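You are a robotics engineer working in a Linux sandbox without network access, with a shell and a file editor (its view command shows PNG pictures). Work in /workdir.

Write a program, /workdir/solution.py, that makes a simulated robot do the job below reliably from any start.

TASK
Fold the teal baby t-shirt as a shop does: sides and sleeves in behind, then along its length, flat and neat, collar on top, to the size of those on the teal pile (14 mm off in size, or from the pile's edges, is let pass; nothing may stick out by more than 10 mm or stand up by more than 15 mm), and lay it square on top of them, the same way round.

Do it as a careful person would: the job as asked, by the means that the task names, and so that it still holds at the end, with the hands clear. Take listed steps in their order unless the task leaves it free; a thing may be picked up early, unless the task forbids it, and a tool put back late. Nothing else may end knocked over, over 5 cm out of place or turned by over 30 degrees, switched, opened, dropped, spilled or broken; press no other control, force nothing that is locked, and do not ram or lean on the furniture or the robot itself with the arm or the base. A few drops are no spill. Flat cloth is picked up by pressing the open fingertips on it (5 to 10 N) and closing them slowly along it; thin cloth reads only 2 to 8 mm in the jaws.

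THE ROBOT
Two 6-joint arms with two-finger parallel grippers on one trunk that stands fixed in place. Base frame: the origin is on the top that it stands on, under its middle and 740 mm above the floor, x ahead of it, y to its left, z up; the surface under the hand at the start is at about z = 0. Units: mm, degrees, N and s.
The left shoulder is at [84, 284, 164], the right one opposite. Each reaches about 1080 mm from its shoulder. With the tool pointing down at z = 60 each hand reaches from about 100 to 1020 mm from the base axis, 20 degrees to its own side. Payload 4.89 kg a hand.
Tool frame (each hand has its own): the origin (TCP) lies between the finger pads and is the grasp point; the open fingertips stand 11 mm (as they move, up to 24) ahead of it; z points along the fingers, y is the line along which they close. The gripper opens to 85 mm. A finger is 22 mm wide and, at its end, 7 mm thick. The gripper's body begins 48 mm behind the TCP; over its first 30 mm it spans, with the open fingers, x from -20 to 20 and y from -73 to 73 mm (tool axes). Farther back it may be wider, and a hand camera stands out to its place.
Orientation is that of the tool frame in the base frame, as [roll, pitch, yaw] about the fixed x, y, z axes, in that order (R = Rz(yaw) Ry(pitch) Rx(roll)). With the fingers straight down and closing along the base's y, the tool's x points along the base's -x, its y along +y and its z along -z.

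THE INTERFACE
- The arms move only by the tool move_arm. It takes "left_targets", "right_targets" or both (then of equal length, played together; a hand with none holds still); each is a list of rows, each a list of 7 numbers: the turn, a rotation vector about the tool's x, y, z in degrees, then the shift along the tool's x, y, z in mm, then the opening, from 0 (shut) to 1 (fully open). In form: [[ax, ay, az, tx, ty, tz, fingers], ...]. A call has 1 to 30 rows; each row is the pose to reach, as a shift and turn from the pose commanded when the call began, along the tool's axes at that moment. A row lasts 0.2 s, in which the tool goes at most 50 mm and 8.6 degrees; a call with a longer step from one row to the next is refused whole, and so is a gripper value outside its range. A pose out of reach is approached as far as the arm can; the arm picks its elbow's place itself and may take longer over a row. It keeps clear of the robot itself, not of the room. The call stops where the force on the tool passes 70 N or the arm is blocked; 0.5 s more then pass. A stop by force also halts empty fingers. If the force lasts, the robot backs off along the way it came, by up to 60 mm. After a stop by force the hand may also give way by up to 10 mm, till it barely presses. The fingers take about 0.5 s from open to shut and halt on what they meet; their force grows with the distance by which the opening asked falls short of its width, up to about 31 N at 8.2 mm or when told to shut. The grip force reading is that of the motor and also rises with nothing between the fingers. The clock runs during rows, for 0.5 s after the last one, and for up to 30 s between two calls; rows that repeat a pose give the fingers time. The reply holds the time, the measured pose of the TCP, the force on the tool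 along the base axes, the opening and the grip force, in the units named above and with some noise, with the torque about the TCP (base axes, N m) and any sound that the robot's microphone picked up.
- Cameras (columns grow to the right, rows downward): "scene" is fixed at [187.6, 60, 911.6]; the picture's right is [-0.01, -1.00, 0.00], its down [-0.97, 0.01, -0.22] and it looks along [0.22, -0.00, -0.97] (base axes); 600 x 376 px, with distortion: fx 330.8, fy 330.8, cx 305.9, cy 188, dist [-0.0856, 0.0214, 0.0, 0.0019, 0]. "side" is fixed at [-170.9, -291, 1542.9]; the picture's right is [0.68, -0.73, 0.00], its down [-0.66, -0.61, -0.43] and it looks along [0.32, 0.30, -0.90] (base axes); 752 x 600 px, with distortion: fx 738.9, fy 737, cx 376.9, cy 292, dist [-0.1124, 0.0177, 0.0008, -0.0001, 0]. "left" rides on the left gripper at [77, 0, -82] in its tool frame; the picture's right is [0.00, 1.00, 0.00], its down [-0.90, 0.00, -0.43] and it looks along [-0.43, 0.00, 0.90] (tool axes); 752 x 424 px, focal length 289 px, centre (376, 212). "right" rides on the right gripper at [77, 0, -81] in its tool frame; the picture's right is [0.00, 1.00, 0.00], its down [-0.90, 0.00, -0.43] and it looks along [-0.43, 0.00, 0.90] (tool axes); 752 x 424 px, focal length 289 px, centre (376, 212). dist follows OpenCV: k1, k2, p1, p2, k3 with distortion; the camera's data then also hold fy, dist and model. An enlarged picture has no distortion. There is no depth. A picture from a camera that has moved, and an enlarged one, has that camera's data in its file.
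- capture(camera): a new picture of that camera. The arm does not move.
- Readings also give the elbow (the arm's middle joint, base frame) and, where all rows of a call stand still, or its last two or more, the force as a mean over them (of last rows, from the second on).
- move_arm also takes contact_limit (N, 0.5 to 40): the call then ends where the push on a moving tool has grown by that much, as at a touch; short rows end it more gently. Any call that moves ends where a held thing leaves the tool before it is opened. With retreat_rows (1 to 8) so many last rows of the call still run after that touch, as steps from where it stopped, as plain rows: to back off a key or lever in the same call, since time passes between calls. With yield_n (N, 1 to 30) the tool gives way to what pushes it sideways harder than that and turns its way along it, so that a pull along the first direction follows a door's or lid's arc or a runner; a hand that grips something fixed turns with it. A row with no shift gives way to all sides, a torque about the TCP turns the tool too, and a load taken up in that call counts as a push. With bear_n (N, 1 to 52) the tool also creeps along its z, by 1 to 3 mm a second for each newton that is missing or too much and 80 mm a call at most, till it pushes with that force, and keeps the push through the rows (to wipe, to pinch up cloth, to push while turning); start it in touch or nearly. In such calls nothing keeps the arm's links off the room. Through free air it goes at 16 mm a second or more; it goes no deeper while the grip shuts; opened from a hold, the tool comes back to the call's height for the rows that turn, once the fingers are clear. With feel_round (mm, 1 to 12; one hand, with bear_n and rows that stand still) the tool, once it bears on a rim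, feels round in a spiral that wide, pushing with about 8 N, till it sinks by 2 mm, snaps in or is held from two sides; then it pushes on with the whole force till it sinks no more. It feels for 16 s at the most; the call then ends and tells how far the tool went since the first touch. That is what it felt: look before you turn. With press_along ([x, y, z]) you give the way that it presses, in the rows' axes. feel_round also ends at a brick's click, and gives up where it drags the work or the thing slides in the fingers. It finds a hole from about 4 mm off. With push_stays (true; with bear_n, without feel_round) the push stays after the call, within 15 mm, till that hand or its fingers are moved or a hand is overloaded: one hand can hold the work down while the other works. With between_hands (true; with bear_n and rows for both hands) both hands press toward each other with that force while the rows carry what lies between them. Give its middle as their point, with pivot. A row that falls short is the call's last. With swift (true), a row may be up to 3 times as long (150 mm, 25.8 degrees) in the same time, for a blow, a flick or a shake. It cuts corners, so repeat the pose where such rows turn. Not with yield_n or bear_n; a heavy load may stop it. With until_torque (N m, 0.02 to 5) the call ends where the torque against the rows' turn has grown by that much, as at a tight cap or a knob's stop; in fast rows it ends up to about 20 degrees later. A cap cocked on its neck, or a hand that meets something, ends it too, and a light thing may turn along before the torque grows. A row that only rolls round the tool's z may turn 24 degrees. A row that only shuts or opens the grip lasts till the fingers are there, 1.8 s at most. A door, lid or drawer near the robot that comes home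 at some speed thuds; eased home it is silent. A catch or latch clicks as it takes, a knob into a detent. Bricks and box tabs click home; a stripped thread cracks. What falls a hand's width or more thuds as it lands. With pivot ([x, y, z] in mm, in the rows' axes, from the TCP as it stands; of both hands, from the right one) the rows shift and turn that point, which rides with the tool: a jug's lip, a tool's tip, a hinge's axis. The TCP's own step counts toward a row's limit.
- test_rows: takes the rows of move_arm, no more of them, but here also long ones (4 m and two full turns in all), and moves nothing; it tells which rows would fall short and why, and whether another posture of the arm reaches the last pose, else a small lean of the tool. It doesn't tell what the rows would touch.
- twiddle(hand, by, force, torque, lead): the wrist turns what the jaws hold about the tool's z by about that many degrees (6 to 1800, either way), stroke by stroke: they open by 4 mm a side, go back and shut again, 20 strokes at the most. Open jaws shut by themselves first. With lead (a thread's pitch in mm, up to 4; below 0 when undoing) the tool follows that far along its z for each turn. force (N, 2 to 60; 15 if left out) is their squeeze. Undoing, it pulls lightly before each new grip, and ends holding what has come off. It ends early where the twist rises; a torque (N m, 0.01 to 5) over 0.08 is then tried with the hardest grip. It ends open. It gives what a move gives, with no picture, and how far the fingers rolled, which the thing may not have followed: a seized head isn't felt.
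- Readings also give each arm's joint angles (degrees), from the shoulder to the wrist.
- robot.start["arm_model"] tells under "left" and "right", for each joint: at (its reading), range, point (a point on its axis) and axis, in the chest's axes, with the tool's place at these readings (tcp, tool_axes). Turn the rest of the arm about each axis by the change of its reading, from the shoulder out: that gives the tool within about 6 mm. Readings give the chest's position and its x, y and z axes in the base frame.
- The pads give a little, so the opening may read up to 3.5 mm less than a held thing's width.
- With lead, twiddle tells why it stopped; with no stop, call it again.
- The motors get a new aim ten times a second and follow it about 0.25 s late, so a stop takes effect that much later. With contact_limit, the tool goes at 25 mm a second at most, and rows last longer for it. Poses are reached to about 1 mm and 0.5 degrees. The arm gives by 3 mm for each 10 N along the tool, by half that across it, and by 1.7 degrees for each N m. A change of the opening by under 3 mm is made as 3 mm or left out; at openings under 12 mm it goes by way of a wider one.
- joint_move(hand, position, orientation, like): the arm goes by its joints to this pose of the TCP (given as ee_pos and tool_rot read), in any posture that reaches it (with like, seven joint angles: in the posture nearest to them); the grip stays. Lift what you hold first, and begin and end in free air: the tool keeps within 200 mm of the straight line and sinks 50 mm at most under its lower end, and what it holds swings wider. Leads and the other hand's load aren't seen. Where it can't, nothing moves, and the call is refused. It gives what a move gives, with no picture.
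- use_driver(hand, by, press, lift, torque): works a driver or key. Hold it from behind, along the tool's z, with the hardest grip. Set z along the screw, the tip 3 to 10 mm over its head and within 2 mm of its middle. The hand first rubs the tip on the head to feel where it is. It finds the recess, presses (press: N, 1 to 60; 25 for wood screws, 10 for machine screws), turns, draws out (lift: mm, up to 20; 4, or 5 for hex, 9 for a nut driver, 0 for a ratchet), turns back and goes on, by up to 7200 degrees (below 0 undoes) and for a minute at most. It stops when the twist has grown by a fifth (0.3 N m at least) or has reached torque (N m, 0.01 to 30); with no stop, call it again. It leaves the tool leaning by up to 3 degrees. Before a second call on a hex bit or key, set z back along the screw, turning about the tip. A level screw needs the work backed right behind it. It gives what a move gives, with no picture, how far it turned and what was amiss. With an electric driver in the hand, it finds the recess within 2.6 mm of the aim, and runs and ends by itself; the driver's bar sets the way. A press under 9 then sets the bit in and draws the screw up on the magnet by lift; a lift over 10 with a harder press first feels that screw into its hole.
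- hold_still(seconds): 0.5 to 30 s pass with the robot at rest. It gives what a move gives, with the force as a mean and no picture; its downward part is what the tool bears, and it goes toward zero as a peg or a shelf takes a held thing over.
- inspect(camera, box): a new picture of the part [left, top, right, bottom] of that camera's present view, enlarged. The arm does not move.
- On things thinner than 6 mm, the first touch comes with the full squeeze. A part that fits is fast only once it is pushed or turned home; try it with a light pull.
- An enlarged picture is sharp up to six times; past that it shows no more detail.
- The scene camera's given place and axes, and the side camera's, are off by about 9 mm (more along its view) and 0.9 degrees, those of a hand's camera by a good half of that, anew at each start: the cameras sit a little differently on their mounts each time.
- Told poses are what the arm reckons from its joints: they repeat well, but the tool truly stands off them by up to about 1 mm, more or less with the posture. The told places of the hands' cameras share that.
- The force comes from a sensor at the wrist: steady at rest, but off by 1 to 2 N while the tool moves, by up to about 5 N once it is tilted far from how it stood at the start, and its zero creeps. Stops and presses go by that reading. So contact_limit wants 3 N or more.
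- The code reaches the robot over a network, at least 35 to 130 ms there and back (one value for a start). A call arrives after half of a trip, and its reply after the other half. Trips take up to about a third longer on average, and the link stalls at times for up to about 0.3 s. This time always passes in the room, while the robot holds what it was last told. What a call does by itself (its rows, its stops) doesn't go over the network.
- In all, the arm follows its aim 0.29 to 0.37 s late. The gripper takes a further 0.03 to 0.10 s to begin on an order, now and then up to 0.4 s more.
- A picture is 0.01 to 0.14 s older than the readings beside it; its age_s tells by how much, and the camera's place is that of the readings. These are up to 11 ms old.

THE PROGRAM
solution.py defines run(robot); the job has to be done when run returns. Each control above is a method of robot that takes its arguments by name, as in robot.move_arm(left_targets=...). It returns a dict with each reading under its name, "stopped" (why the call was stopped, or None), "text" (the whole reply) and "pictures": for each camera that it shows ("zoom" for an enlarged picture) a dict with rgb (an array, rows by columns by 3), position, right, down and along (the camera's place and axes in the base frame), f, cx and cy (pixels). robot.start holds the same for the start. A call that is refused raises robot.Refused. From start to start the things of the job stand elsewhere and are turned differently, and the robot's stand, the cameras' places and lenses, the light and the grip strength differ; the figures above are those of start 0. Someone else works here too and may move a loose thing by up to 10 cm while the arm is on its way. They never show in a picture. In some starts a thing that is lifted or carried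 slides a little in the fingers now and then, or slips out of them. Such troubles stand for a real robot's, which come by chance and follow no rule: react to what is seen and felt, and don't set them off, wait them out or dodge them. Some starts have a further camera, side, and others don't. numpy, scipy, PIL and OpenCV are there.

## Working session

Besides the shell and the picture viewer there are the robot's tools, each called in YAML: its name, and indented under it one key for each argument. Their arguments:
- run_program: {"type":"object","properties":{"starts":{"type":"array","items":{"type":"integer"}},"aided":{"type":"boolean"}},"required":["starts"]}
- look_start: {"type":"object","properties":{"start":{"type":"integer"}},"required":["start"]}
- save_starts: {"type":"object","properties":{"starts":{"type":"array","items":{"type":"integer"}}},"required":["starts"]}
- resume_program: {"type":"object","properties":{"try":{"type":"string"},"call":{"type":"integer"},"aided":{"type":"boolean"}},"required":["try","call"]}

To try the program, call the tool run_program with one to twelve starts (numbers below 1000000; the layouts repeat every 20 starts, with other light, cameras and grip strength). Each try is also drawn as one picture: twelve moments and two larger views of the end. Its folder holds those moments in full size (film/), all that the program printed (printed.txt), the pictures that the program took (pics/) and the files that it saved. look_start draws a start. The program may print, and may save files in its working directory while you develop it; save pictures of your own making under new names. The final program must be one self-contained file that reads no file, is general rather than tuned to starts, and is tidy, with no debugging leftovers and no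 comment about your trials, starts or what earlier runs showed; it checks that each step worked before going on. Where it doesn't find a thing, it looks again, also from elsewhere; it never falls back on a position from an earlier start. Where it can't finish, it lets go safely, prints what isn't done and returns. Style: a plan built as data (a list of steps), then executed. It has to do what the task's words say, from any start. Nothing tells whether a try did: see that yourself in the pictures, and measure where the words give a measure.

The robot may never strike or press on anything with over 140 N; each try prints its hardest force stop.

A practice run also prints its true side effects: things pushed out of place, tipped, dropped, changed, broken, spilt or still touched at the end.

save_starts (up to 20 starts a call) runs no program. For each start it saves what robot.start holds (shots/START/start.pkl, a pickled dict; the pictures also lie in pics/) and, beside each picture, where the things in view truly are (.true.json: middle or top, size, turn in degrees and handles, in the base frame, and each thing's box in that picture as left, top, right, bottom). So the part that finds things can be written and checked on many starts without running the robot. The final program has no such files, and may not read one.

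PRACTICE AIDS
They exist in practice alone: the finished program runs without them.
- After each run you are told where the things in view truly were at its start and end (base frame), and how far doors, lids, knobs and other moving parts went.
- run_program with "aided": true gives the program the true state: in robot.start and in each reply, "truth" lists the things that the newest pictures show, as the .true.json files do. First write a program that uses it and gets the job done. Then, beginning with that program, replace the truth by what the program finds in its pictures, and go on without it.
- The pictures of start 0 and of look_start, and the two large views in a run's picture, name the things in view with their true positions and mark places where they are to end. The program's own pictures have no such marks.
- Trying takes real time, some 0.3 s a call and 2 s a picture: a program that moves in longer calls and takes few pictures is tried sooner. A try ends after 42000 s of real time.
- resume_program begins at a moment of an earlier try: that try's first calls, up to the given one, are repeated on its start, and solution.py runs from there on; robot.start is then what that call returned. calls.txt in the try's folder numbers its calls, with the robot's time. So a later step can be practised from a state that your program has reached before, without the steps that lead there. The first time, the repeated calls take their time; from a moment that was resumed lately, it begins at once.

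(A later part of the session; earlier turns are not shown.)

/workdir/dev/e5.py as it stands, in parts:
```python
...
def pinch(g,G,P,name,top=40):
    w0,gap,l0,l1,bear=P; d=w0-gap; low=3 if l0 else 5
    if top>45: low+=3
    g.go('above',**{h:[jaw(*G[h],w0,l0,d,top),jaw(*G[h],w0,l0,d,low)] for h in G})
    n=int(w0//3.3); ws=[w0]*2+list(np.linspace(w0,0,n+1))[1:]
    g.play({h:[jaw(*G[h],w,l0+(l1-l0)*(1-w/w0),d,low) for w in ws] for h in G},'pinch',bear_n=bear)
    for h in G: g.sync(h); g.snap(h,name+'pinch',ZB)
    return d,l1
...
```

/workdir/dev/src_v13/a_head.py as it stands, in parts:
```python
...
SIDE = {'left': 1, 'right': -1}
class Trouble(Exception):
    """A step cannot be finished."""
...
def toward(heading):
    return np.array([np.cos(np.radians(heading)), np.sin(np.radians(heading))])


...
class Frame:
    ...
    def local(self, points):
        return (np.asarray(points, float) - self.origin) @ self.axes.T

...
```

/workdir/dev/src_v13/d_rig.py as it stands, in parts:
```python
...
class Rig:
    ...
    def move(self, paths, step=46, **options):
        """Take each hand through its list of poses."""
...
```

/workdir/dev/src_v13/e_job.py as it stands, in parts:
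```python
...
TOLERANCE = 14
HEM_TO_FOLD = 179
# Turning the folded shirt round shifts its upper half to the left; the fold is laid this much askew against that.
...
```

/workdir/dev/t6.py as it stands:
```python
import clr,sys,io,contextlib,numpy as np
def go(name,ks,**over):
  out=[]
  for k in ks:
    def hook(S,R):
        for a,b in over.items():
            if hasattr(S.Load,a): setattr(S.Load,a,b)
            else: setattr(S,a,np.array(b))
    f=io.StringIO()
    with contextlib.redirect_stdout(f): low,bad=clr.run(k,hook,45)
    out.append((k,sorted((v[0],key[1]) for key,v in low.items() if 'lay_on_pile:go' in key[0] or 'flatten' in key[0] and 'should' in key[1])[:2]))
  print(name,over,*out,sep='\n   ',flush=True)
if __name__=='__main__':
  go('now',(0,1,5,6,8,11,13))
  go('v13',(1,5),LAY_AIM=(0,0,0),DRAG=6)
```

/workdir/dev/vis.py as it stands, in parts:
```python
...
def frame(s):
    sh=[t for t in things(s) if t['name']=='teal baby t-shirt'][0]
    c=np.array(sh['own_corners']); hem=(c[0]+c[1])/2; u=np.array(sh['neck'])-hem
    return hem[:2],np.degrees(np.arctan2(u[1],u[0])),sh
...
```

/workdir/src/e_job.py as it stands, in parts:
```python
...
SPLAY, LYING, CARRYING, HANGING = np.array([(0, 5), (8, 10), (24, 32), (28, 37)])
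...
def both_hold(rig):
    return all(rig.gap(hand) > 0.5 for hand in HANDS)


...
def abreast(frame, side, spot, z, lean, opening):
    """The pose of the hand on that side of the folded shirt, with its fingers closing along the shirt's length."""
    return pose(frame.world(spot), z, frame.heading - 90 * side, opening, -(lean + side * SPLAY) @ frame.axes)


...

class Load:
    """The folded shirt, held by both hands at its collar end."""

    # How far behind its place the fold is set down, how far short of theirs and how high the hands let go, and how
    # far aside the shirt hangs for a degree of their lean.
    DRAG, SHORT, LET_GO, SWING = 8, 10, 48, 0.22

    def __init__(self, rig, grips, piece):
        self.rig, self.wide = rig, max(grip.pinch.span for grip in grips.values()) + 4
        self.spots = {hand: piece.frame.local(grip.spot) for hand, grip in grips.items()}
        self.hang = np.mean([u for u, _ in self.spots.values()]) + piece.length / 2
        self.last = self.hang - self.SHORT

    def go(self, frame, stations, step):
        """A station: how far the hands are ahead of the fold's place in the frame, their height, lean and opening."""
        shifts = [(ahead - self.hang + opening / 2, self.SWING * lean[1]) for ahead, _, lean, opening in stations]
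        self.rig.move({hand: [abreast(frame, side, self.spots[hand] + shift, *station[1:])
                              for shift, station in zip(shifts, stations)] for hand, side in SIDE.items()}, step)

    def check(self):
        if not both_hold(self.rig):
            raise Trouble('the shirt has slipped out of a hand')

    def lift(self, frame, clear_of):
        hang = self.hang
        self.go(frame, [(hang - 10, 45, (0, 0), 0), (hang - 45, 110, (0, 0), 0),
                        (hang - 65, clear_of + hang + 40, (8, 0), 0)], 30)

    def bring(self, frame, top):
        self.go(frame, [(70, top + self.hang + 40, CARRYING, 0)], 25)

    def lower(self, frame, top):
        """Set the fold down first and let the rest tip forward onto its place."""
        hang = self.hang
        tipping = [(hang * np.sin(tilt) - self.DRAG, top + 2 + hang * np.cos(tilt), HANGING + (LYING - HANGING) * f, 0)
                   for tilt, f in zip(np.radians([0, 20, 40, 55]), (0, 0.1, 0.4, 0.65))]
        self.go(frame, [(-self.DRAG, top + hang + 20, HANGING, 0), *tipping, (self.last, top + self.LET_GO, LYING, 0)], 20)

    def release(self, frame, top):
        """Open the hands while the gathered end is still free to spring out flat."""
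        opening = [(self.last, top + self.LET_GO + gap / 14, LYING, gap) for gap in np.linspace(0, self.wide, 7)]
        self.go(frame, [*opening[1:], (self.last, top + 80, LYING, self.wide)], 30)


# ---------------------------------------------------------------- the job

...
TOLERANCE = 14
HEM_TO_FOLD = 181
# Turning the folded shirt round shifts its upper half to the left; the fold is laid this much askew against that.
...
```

```bash
cd /workdir; cp -r src dev/src_v15; python - <<'E'
p='src/e_job.py'; s=open(p).read()
a=s.index('class Load:'); b=s.index('# ---------------------------------------------------------------- the job')
s=s[:a]+'''class Load:
    """The folded shirt, held by both hands at its collar end."""

    # How far behind its place the fold is set down, how far short of theirs and how high the hands let go, how far
    # aside the shirt hangs for a degree of their lean, and how much of its length they take up at the least.
    BEHIND, SHORT, LET_GO, SWING, GATHERED = 7, 10, 48, 0.22, 46

    def __init__(self, rig, grips, piece):
        self.rig, self.wide = rig, max(grip.pinch.span for grip in grips.values()) + 4
        self.spots = {hand: piece.frame.local(grip.spot) for hand, grip in grips.items()}
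        self.hold = np.mean([u for u, _ in self.spots.values()]) + piece.length / 2
        self.hang = min(self.hold, piece.length - self.GATHERED)
        self.last = self.hang - self.SHORT

    def go(self, frame, stations, step):
        """A station: how far the hands are ahead of the fold's place in the frame, their height, lean and opening."""
        shifts = [(ahead - self.hold + opening / 2, self.SWING * lean[1]) for ahead, _, lean, opening in stations]
        self.rig.move({hand: [abreast(frame, side, self.spots[hand] + shift, *station[1:])
                              for shift, station in zip(shifts, stations)] for hand, side in SIDE.items()}, step)

    def check(self):
        if not both_hold(self.rig):
            raise Trouble('the shirt has slipped out of a hand')

    def lift(self, frame, clear_of):
        self.go(frame, [(self.hold - 10, 45, (0, 0), 0), (self.hold - 45, 110, (0, 0), 0),
                        (self.hold - 65, clear_of + self.hang + 40, (8, 0), 0)], 30)

    def bring(self, frame, top):
        self.go(frame, [(70, top + self.hang + 40, CARRYING, 0)], 25)

    def lower(self, frame, top):
        """Set the fold down first and let the rest tip forward onto its place."""
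        stations = [(-self.BEHIND, top + self.hang + 20, HANGING, 0)]
        for tilt, share in ((0, 0), (20, 0.1), (40, 0.4), (55, 0.65)):
            up, ahead = self.hang * toward(tilt)
            stations.append((ahead - self.BEHIND, top + 2 + up, HANGING + (LYING - HANGING) * share, 0))
        self.go(frame, [*stations, (self.last, top + self.LET_GO, LYING, 0)], 20)

    def release(self, frame, top):
        """Open the hands while the gathered end is still free to spring out flat."""
        opening = [(self.last, top + self.LET_GO + gap / 14, LYING, gap) for gap in np.linspace(0, self.wide, 7)]
        self.go(frame, [*opening[1:], (self.last, top + 80, LYING, self.wide)], 30)


'''+s[b:]
s=s.replace("HEM_TO_FOLD = 181","HEM_TO_FOLD = 179")
open(p,'w').write(s)
E
cd dev; export OMP_NUM_THREADS=1; python build.py; python -c "
from t6 import *
go('a',(0,1,5,6,11))"
```

```text
1142 lines
a
   {}
   (0, [(41, 'Lgrip-Rw3'), (42, 'rfing-shoulder')])
   (1, [(27, 'Lcam-Rshoulder'), (39, 'Lkn-Rshoulder')])
   (5, [(35, 'rfing-base'), (41, 'Lfing-Rshoulder')])
   (6, [(40, 'rfing-base'), (41, 'Lgrip-Rw3')])
   (11, [(41, 'Lgrip-Rw3'), (43, 'Lgrip-Rgrip')])
```

```bash
cd /workdir; ls; wc -l src/*.py solution.py; ls dev | head -80
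```

```text
dev
pics
runs
shots
solution.py
src
start0
view
   118 src/a_head.py
    16 src/b_model.py
   278 src/c_vision.py
   137 src/d_rig.py
   465 src/e_job.py
    45 src/f_plan.py
  1141 solution.py
  2200 total
build.py
c1.py
c2.py
c3.py
c4.py
clr.py
crops.py
debug.py
dry.py
dry4.py
dry5.py
e1.py
e2.py
e3.py
e4.py
e5.py
fake.py
fk2.py
g1.py
g2.py
g3.py
g4.py
g5.py
h1.py
h10.py
h2.py
h3.py
h4.py
h5.py
h6.py
h7.py
h8.py
h9.py
k1.py
keys.py
kin.py
lib0.py
load.py
logs.py
mont.py
piles.py
s6.py
s7.py
s8.py
search1.py
search2.py
search3.py
search4.py
search5.py
sheet.py
src_v10
src_v11
src_v12
src_v13
src_v15
t1.py
t2.py
t3.py
t4.py
t5.py
t6.py
t7.py
tab.py
table.py
tpl.pkl
v10.py
v11.py
v12.py
v14.py
v15.py
v8.py
vis.py
```

```bash
cd /workdir; cat src/a_head.py src/b_model.py
```

```text
"""Fold the teal baby t-shirt with two hands and lay it on the teal pile.

Lengths are in mm and angles in degrees. On a shirt, u runs toward the collar and v to its left.
"""
from collections import namedtuple
from itertools import product

import cv2
import numpy as np
from scipy.ndimage import uniform_filter1d
from scipy.optimize import least_squares
from scipy.spatial import cKDTree
from scipy.spatial.transform import Rotation

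HANDS = ('left', 'right')
SIDE = {'left': 1, 'right': -1}


class Trouble(Exception):
    """A step cannot be finished."""


# ---------------------------------------------------------------- plane geometry

def toward(heading):
    return np.array([np.cos(np.radians(heading)), np.sin(np.radians(heading))])


def heading_of(vector):
    return float(np.degrees(np.arctan2(vector[1], vector[0])))


def wrap(angle):
    return (angle + 180) % 360 - 180


def distance(a, b):
    return float(np.linalg.norm(np.subtract(a, b)))


class Frame:
    """A place and a heading on the table."""

    def __init__(self, origin, heading):
        self.origin, self.heading = np.array(origin, float), float(heading)
        self.axes = np.array([toward(heading), toward(heading + 90)])

    def __call__(self, u, v):
        return self.world((u, v))

    def world(self, points):
        return self.origin + np.asarray(points, float) @ self.axes

    def local(self, points):
        return (np.asarray(points, float) - self.origin) @ self.axes.T

    def moved(self, u, v=0, turn=0):
        return Frame(self(u, v), self.heading + turn)

    def near(self, other, shift, turn):
        return distance(self.origin, other.origin) <= shift and abs(wrap(self.heading - other.heading)) <= turn


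class Border:
    """Points on the border of teal cloth, each with its outward normal."""

    def __init__(self, points, normals):
        self.points, self.normals = np.reshape(points, (-1, 2)), np.reshape(normals, (-1, 2))

    def __len__(self):
        return len(self.points)

    def __getitem__(self, chosen):
        return Border(self.points[chosen], self.normals[chosen])

    def __add__(self, other):
        return Border(np.vstack([self.points, other.points]), np.vstack([self.normals, other.normals]))

    @classmethod
    def of(cls, polygon):
        """The border of an anticlockwise polygon."""
        points, normals = [], []
        for a, b in zip(polygon, np.roll(polygon, -1, axis=0)):
            count = max(1, round(distance(a, b)))
            points.append(a + np.outer((np.arange(count) + 0.5) / count, b - a))
            normals.append(np.tile(toward(heading_of(b - a) - 90), (count, 1)))
        return cls(np.vstack(points), np.vstack(normals))

    def seen_from(self, frame):
        return Border(frame.local(self.points), self.normals @ frame.axes.T)

    def placed_in(self, frame):
        return Border(frame.world(self.points), self.normals @ frame.axes)

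    def around(self, point, radius):
        return self[np.linalg.norm(self.points - point, axis=1) < radius]

    def within(self, u_range, v_range):
        low, high = np.sort([u_range, v_range]).T
        return self[np.all((self.points > low) & (self.points < high), axis=1)]

    def facing(self, heading, closeness=0.75):
        return self[self.normals @ toward(heading) > closeness]

    def matches(self, other):
        """For each point of the other border, the distance and index of the nearest one facing the same way."""
        own, theirs = (np.hstack([b.points, 12 * b.normals]) for b in (self, other))
        index = cKDTree(own).query(theirs)[1]
        gaps = np.linalg.norm(other.points - self.points[index], axis=1)
        return np.where(np.sum(other.normals * self.normals[index], axis=1) > 0.6, gaps, np.inf), index


def symmetric(left_half):
    """The anticlockwise polygon whose left half is given from the hem to the collar."""
    half = np.array(left_half, float)
    return np.vstack([half[:-1] * [1, -1], half[:0:-1]])


# ---------------------------------------------------------------- the garment

SHIRT = symmetric([(0, 0), (0, 114), (-1.3, 129), (1, 134.6), (187, 134.7), (204.5, 137), (189.5, 173.5),
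                   (195, 179.5), (211, 188), (260, 218), (270.5, 209.2), (289.4, 177.3), (314.4, 127.6), (341.5, 65),
                   (348, 54), (355.5, 45), (350, 36.5), (345.5, 25), (343, 13), (342.2, 0)])
SHIRT_BORDER = Border.of(SHIRT)
SHIRT_LENGTH = 355
CUFF_SLOPE, SEAM_SLOPE = 29, 23
CLOTH_TOP = 1.5
FOLD_LENGTH, FOLD_WIDTH, FOLD_TOP = 168, 155, 20
PILE_TOP = 2 * FOLD_TOP
TEAL = np.array([0.67, 1, 0.98])
DISC_RADIUS = 36.6
```

```bash
cd /workdir; cat src/c_vision.py src/d_rig.py
```

```text
# ---------------------------------------------------------------- seeing

TABLE_MIDDLE, TABLE_REACH = np.array([380, 0]), 550
GRAIN = 5
HOLDS_APART = 122
MOUNTING_SPREAD = [3, 3, 5, 0.3, 0.3, 0.3]


def is_teal(rgb):
    r, g, b = np.moveaxis(rgb, -1, 0)
    return (g - r > 0.08 * (g + r + 10)) & (b < 1.2 * g) & (b > 0.75 * g)


def is_warm(rgb):
    """The wood of the table and the cream of the print."""
    r, g, b = np.moveaxis(rgb, -1, 0)
    return (g - r < 0.04 * (g + r)) & (b < 0.95 * r) & (r > 35)


def balanced(rgb):
    """The picture without its colour cast, judged by the teal in it."""
    teal = rgb[is_teal(rgb)]
    if len(teal) < 1500:
        return rgb
    return rgb * np.clip(TEAL / np.median(teal / teal[:, 1:2], axis=0), 0.87, 1.15).astype(np.float32)


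class View:
    """One picture, with the place of its camera."""

    def __init__(self, picture):
        self.rgb = balanced(cv2.GaussianBlur(np.asarray(picture['rgb'], np.float32), (0, 0), 0.9))
        self.told = (np.array(picture['position'], float),
                     np.array([picture[axis] for axis in ('right', 'down', 'along')], float))
        self.place, self.axes = self.told
        self.lens = np.array([[picture['f'], 0, picture['cx']],
                              [0, picture.get('fy', picture['f']), picture['cy']], [0, 0, 1]], float)
        self.dist = np.array(picture.get('dist') if picture.get('dist') is not None else [0] * 5, float)
        self.rays = None

    def correct(self, error):
        """Allow for how the camera sits on its mount: a shift and a turn along its own axes."""
        place, axes = self.told
        self.place = place + error[:3] @ axes
        self.axes = Rotation.from_rotvec(error[3:], degrees=True).as_matrix() @ axes

    def pixels(self, points):
        x, y, depth = np.moveaxis((points - self.place) @ self.axes.T, -1, 0)
        x, y = x / np.maximum(depth, 1), y / np.maximum(depth, 1)
        k1, k2, p1, p2, k3 = self.dist
        r2 = np.minimum(x * x + y * y, 2.0)
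        gain = 1 + r2 * (k1 + r2 * (k2 + r2 * k3))
        bent = np.stack([x * gain + 2 * p1 * x * y + p2 * (r2 + 2 * x * x),
                         y * gain + 2 * p2 * x * y + p1 * (r2 + 2 * y * y)], axis=-1)
        return bent * np.diag(self.lens)[:2] + self.lens[:2, 2]

    def colours(self, pixels):
        return cv2.remap(self.rgb, pixels.astype(np.float32), None, cv2.INTER_LINEAR)

    def hide(self, corners):
        """Blank out the body with these corners."""
        hull = cv2.convexHull(np.clip(self.pixels(corners), -5000, 5000).astype(np.int32))
        cv2.fillConvexPoly(self.rgb, hull, (0, 0, 0))

    def colours_at(self, points, z):
        return self.colours(self.pixels(np.dstack([points, np.full(points.shape[:2], z)])))

    def share(self, is_colour, points, z):
        """The share of the points on the level z that show this colour."""
        return np.mean(is_colour(self.colours_at(points[None], z))) if len(points) else 0

    def belies(self, border, z):
        """Whether the cloth is seen not to end at this border."""
        inside, outside = (border.points + out * border.normals for out in (-10, 10))
        return self.share(is_warm, inside, z) > 0.25 or self.share(is_teal, outside, z) > 0.25

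    def from_above(self, middle, reach, z, grain):
        """The colours on the level z in a square about the middle, indexed by y and x."""
        ticks = np.arange(-reach, reach + grain / 2, grain)
        return self.colours_at(middle + np.stack(np.meshgrid(ticks, ticks), axis=-1), z)

    def trace(self):
        """The rays to where teal meets wood or print, each with a second ray just outside the teal."""
        mask = cv2.morphologyEx(is_teal(self.rgb).astype(np.uint8), cv2.MORPH_OPEN, np.ones((3, 3), np.uint8))
        contours = [c[:, 0] for c in cv2.findContours(mask, cv2.RETR_LIST, cv2.CHAIN_APPROX_NONE)[0] if len(c) > 60]
        if not contours:
            return np.zeros((0, 2, 3))
        spots = np.vstack(contours)[:30000]
        smooth = cv2.GaussianBlur(mask.astype(np.float32), (0, 0), 2.5)
        out = -np.stack([slope[spots[:, 1], spots[:, 0]] for slope in np.gradient(smooth)[::-1]], axis=1)
        out /= np.linalg.norm(out, axis=1, keepdims=True) + 1e-9
        steps = np.linspace(-3, 4, 15)
        across = self.colours(spots[:, None] + steps[:, None] * out[:, None])
        good = is_teal(across[:, 0]) & is_warm(across[:, -1]) & (across[:, -1, 0] > across[:, 0, 0])
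        if not good.any():
            return np.zeros((0, 2, 3))
        green = (across[..., 1] - across[..., 0])[good]
        share = np.clip((green - green[:, -1:]) / (green[:, :1] - green[:, -1:]), 0, 1)
        edge = spots[good] + (steps[0] - 0.25 + 0.5 * share.sum(axis=1))[:, None] * out[good]
        along = out[good] @ [[0, 1], [-1, 0]]
        pairs = np.stack([edge, edge + along], axis=1).reshape(-1, 1, 2)
        flat = cv2.undistortPoints(pairs, self.lens, self.dist).reshape(-1, 2, 2)
        return np.dstack([flat, np.ones(flat.shape[:2])])

    def border(self, z):
        """The border of all teal in the picture, taken to lie on the level z."""
        if self.rays is None:
            self.rays = self.trace()
        rays = self.rays @ self.axes
        points = self.place[:2] + rays[..., :2] * ((self.place[2] - z) / np.maximum(-rays[..., 2:], 0.05))
        normals = (points[:, 1] - points[:, 0]) @ [[0, 1], [-1, 0]]
        return Border(points[:, 0], normals / np.linalg.norm(normals, axis=1, keepdims=True))


def borders(views, z):
    return sum((view.border(z) for view in views), Border([], []))


def search(views, shapes, z, middle, reach):
    """The shape and the place near the middle that agree best with the pictures, and how well (1 at best).

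    A shape is a square of cells on the level z: 1 for teal, -1 for wood or print and 0 for either.
    """
    half = len(shapes[0]) // 2
    span = GRAIN * (reach // GRAIN + half)
    layers = [view.from_above(middle, span, z, GRAIN) for view in views]
    evidence = np.clip(sum(is_teal(rgb).astype(np.float32) - is_warm(rgb) for rgb in layers), -1, 1)
    peaks = [cv2.minMaxLoc(cv2.matchTemplate(evidence, shape.astype(np.float32), cv2.TM_CCORR)) for shape in shapes]
    best = int(np.argmax([peak[1] for peak in peaks]))
    _, agreement, _, cell = peaks[best]
    return best, middle + (np.array(cell) + half) * GRAIN - span, agreement / np.abs(shapes[best]).sum()


def find_shirt(views, foldings, headings, middle, reach):
    """Which sides of the shirt lie folded in (one of the foldings) and the frame at its hem; None if not in view."""
    def bounds(sides, folded):
        return [side * (folded if side in sides else SHIRT_LENGTH) for side in (-1, 1)]

    choices, half, shapes = list(product(foldings, headings)), 60, []
    for sides, heading in choices:
        u, v = SHIRT_BORDER.points.T
        outline = np.column_stack([u - SHIRT_LENGTH / 2, np.clip(v, *bounds(sides, FOLD_WIDTH / 2))])
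        cloth = np.zeros((2 * half + 1,) * 2, np.float32)
        cv2.fillPoly(cloth, [np.round(Frame((0, 0), heading).world(outline) / GRAIN + half).astype(np.int32)], 1)
        shapes.append(2 * cloth - cv2.dilate(cloth, np.ones((11, 11), np.uint8)))
    best, middle, score = search(views, shapes, 0, middle, reach)
    if score < 0.6:
        return None
    sides, heading = choices[best]
    unfolded = SHIRT_BORDER.within((-10, SHIRT_LENGTH + 10), bounds(sides, FOLD_WIDTH / 2 - 12))
    return sides, fit(unfolded, borders(views, CLOTH_TOP), Frame(middle, heading).moved(-SHIRT_LENGTH / 2))[0]


def find_disc(views, z, middle, reach):
    """The rough place of a cream disc on teal, or None."""
    radii = np.hypot(*np.mgrid[-11:12, -11:12]) * GRAIN
    shape = 1.0 * ((radii > 40) & (radii < 55)) - 2.0 * ((radii > 15) & (radii < 29))
    _, place, score = search(views, [shape], z, middle, reach)
    return place if score > 0.55 else None


def read_print(view, z, middle, reach):
    """The frame at the print's disc, heading for the collar, and the disc's radius; None if it is not in view."""
    centre = find_disc([view], z, middle, reach)
    if centre is None:
        return None
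    radius, seen = DISC_RADIUS, view.border(z)
    for slack in (12, 6, 3):
        spokes = seen.points - centre
        lengths = np.linalg.norm(spokes, axis=1)
        rim = seen.points[(abs(lengths - radius) < slack) & (np.sum(spokes * seen.normals, axis=1) < -0.8 * lengths)]
        if len(rim) < 40:
            return None
        circle = np.linalg.lstsq(np.column_stack([2 * rim, np.ones(len(rim))]), np.sum(rim ** 2, axis=1), rcond=None)[0]
        centre, radius = circle[:2], np.sqrt(circle[2] + circle[:2] @ circle[:2])
    spokes = toward(np.arange(0, 360, 2)).T
    rgb = view.colours_at(centre + radius * np.linspace(1.3, 1.55, 8)[:, None, None] * spokes, z)
    redness = np.mean(rgb[..., 0] / (rgb[..., 1] + 1), axis=0)
    lettering = uniform_filter1d(np.minimum(redness, np.percentile(redness, 88)), 35, mode='wrap')
    weights = np.clip(lettering - (lettering.max() + np.median(lettering)) / 2, 0, None)
    return Frame(centre, heading_of(-weights @ spokes)), radius


def fit(pattern, seen, frame, reaches=(24, 14, 8, 5, 4)):
    """The frame that lays the pattern on the border seen, and the length of the pattern that is borne out."""
    centre = pattern.points.mean(axis=0)
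    for reach in reaches:
        local = seen.seen_from(frame)
        gaps, index = pattern.matches(local)
        if np.sum(gaps < reach) < 20:
            return frame, 0
        points, partners = local.points[gaps < reach], pattern[index[gaps < reach]]
        misses = np.sum((points - partners.points) * partners.normals, axis=1)
        levers = np.sum((partners.points - centre) @ [[0, 1], [-1, 0]] * partners.normals, axis=1)
        slopes = np.column_stack([partners.normals, np.radians(levers)])
        weighted = slopes.T / (1 + (3 * misses / reach) ** 2)
        u, v, turn = np.linalg.solve(weighted @ slopes + np.eye(3), weighted @ misses)
        frame = frame.moved(*(centre + (u, v)), turn).moved(*-centre)
    return frame, int(np.sum(seen.seen_from(frame).matches(pattern)[0] < reaches[-1]))


def mounting_errors(views, shirt):
    """How each hand's camera sits on its mount, and the flat shirt's frame, such that all views of it agree."""
    def placed(values):
        for hand, error in zip(HANDS, values[3:].reshape(2, 6)):
            for view in views[hand]:
                view.correct(error)
        return borders(views['left'] + views['right'], CLOTH_TOP).seen_from(shirt.moved(*values[:3]))

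    def misses(values, chosen, partners, weights):
        offsets = np.sum((placed(values).points[chosen] - partners.points) * partners.normals, axis=1)
        return np.concatenate([weights * offsets, values[3:] / np.tile(MOUNTING_SPREAD, 2)])

    values = np.zeros(15)
    for reach in (20, 8, 4, 3):
        gaps, index = SHIRT_BORDER.matches(placed(values))
        chosen = gaps < reach
        pairs = chosen, SHIRT_BORDER[index[chosen]], 0.15 / np.hypot(1, 3 * gaps[chosen] / reach)
        values = least_squares(misses, values, x_scale='jac', max_nfev=5, args=pairs).x
    placed(values)
    return dict(zip(HANDS, values[3:].reshape(2, 6))), shirt.moved(*values[:3])


Piece = namedtuple('Piece', 'frame length width')


def straight(points):
    """The offset and slope of the line that gives the points' second coordinate, ignoring stray ones."""
    line = np.array([0, np.median(points[:, 1])])
    for slack in (8, 4, 2):
        line = np.polyfit(*points.T, 1, w=1 / np.hypot(1, (points[:, 1] - np.polyval(line, points[:, 0])) / slack))
    return line[1], np.degrees(np.arctan(line[0]))


def measure(seen, guess):
    """The oblong with straight sides and a straight rear end that lies near the guess, or None."""
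    frame, length, width = guess
    for slack in (40, 20, 14):
        local = seen.seen_from(frame)
        sides = [local.facing(90 * s).within((-0.33 * length, 0.33 * length), s * width / 2 + np.array([-slack, slack]))
                 for s in (1, -1)]
        rear = local.facing(180).within((-length / 2 - slack, -length / 2 + slack / 2), (-0.33 * width, 0.33 * width))
        front = local.facing(0, 0.3).within((length / 2 - slack, length / 2 + slack), (-0.4 * width, 0.4 * width))
        if min(map(len, (*sides, rear, front))) < 15:
            return None
        (left, left_turn), (right, right_turn) = (straight(side.points) for side in sides)
        back = np.median(rear.points[:, 0])
        tips = np.mean([np.max(front.points[:, 0], where=front.points[:, 1] * s > 0, initial=length / 2 - slack)
                        for s in (1, -1)])
        frame = frame.moved((back + tips) / 2, (left + right) / 2, (left_turn + right_turn) / 2)
        length, width = tips - back, left - right
    return Piece(frame, length, width)


def shoulder(seen, strip, side):
    """The point of the shoulder seam by which to hold that side of the strip, in the strip's frame."""
    local, end = seen.seen_from(strip.frame), strip.length / 2
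    flank = local.facing(90 * side).within((end - 67, end - 12), (side * 50, side * 110))
    if len(flank) > 15:
        v = side * max(abs(np.median(flank.points[:, 1])) - 9, 68)
        seam = local.facing(side * SEAM_SLOPE, 0.6).within((end - 47, end + 12), (v - 4, v + 4))
        if len(seam) > 1:
            return np.median(seam.points[:, 0]), v
    raise Trouble('a shoulder is not to be made out')


def end_corners(seen, package):
    """For each hand, the point of the folded shirt's collar end by which to hold it, in its frame."""
    local, end, corners = seen.seen_from(package.frame), package.length / 2, {}
    flanks = [local.facing(90 * side).within((end - 45, end), (side * 55, side * 105)) for side in (1, -1)]
    middle = np.mean([np.median(flank.points[:, 1]) for flank in flanks]) if min(map(len, flanks)) > 5 else 0
    for hand, side in SIDE.items():
        v = middle + side * HOLDS_APART / 2
        edge = local.facing(0, 0.3).within((end - 35, end + 15), (v - 9, v + 9))
        if len(edge) < 3:
            return None
        corners[hand] = np.percentile(edge.points[:, 0], 90), v
    return corners
# ---------------------------------------------------------------- the arms

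CAMERA_ON_TOOL = np.array([77, 0, -82])
OPEN = 85


def pose(spot, z, phi, opening, lean=(0, 0)):
    """A hand's pose: the place midway between its fingertips, its turn about the vertical (at 0 the fingers
    close along y), how far its fingertips swing out toward x and y, and its opening."""
    return np.array([*spot, z, phi, *lean, opening], float)


def finger_reach(opening):
    return np.interp(opening, [0, 20, 34, 50, 70, 85], [24, 23.4, 22.3, 20, 15.5, 11])


def tool_of(aim):
    """The TCP and the tool's orientation for a pose."""
    phi, lean_x, lean_y, opening = aim[3:]
    turn = Rotation.from_rotvec([lean_y, -lean_x, 0], degrees=True) * Rotation.from_euler(
        'xz', [180, phi + 180], degrees=True)
    return aim[:3] - turn.apply([0, 0, finger_reach(opening)]), turn


def eye(spot, z, phi):
    """The pose that holds the hand's camera over the spot, with the fingers out of its view of it."""
    aim = pose(spot, z, phi, OPEN, -12.5 * toward(phi))
    aim[:3] += tool_of(aim)[1].apply([0, 0, finger_reach(OPEN)] - CAMERA_ON_TOOL)
    return aim


def at_height(aim, z):
    return np.array([*aim[:2], z, *aim[3:]])


class Rig:
    """The robot's two hands and its cameras."""

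    def __init__(self, robot):
        self.robot, self.state = robot, robot.start
        self.aims = {hand: pose((0, 0), 0, 0, min(self.gap(hand), OPEN)) for hand in HANDS}
        self.camera_errors = {hand: np.zeros(6) for hand in HANDS}
        chest, axes = (np.array(robot.start[key]) for key in ('chest position', 'chest axes'))
        self.bases = {hand: (chest + robot.start['arm_model'][hand]['point'][0] @ axes)[:2] for hand in HANDS}

    def gap(self, hand):
        return self.state[hand + '_grip_width']

    def push(self, hand):
        return self.state[hand + '_wrist_force'][2]

    def tool(self, hand):
        return (np.array(self.state[hand + '_ee_pos'], float),
                Rotation.from_euler('xyz', self.state[hand + '_tool_rot'], degrees=True))

    def pose(self, hand):
        """Where the hand stands now."""
        tcp, turn = self.tool(hand)
        last, pointing = self.aims[hand], turn.apply([0, 0, 1])
        lean = np.degrees(np.arccos(min(-pointing[2], 1))) * toward(heading_of(pointing))
        upright = Rotation.from_rotvec([-lean[1], lean[0], 0], degrees=True) * turn
        phi = last[3] + wrap(heading_of(upright.apply([-1, 0, 0])) - last[3])
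        tips = tcp + pointing * finger_reach(last[6])
        return pose(tips[:2], tips[2], phi, last[6], lean)

    def rows(self, paths, step):
        """The hands' paths, played together and cut into rows that are short enough."""
        rows = [{hand: self.pose(hand) for hand in paths}]
        for i in range(max(map(len, paths.values()))):
            start, goal = rows[-1], {hand: path[min(i, len(path) - 1)] for hand, path in paths.items()}
            count = 1
            for hand in paths:
                (a, turn_a), (b, turn_b) = tool_of(start[hand]), tool_of(goal[hand])
                turn = max(np.degrees((turn_a.inv() * turn_b).magnitude()),
                           np.linalg.norm((goal[hand] - start[hand])[3:6]))
                count = max(count, int(np.ceil(distance(a, b) / step)), int(np.ceil(turn / 8.2)))
            rows += [{hand: start[hand] + (goal[hand] - start[hand]) * k / count for hand in paths}
                     for k in range(1, count + 1)]
        return rows[1:]

    def move(self, paths, step=46, **options):
        """Take each hand through its list of poses."""
        rows = self.rows(paths, step)
        for part in np.array_split(rows, int(np.ceil(len(rows) / 30))):
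            self.state = self.robot.move_arm(
                **{hand + '_targets': self.targets(hand, [row[hand] for row in part]) for hand in paths}, **options)
            self.aims.update(part[-1])
            if self.state['stopped']:
                self.aims.update({hand: self.pose(hand) for hand in paths})
                if 'left the tool' not in self.state['stopped'] or any(self.gap(hand) < 20 for hand in paths):
                    raise Trouble(self.state['stopped'])
                return self.move({hand: path[-1:] for hand, path in paths.items()}, step, **options)
            if 'out of reach' in self.state['text']:
                raise Trouble('a hand cannot reach its place')

    def targets(self, hand, aims):
        """The poses as turns and shifts from where the tool stands."""
        tcp, turn = self.tool(hand)
        return [[*(turn.inv() * goal_turn).as_rotvec(degrees=True).tolist(), *turn.inv().apply(goal - tcp).tolist(),
                 float(np.clip(aim[6] / OPEN, 0, 1))] for aim, (goal, goal_turn) in zip(aims, map(tool_of, aims))]

    def press(self, paths, force, step=46):
        """Bear on what lies under the first poses, then follow the others along it."""
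        for _ in range(5):
            self.move({hand: [self.pose(hand)] * 4 for hand in paths}, bear_n=force)
            if all(self.push(hand) > force / 2 for hand in paths):
                break
        else:
            raise Trouble('the fingers find nothing to bear on')
        sunk = {hand: self.pose(hand)[2] - path[0][2] for hand, path in paths.items()}
        self.move({hand: [at_height(aim, aim[2] + sunk[hand]) for aim in path] for hand, path in paths.items()},
                  step, bear_n=force)

    def travel(self, goals, z=55):
        """Go to the poses, keeping at least that high on the way."""
        paths = {}
        for hand, goal in goals.items():
            here = self.pose(hand)
            paths[hand] = [at_height(here, max(here[2], z)), at_height(goal, max(goal[2], z)), goal]
        self.move(paths)

    def look(self, camera):
        return self.view(camera, self.robot.capture(camera=camera)['pictures'][camera])

    def view(self, camera, picture):
        """The view of a picture taken where the hands stand now, without the camera's own fingers."""
        view = View(picture)
        if camera in HANDS:
            view.correct(self.camera_errors[camera])
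            tcp, turn = self.tool(camera)
            half, end = self.gap(camera) / 2, finger_reach(self.gap(camera)) + 1
            profile = [(half - 2, end), (half + 11, end), (half + 30, end - 44), (78, -60), (half - 2, -60)]
            for side in (1, -1):
                view.hide(tcp + turn.apply([(x, side * y, z) for x in (-13, 13) for y, z in profile]))
        return view
```

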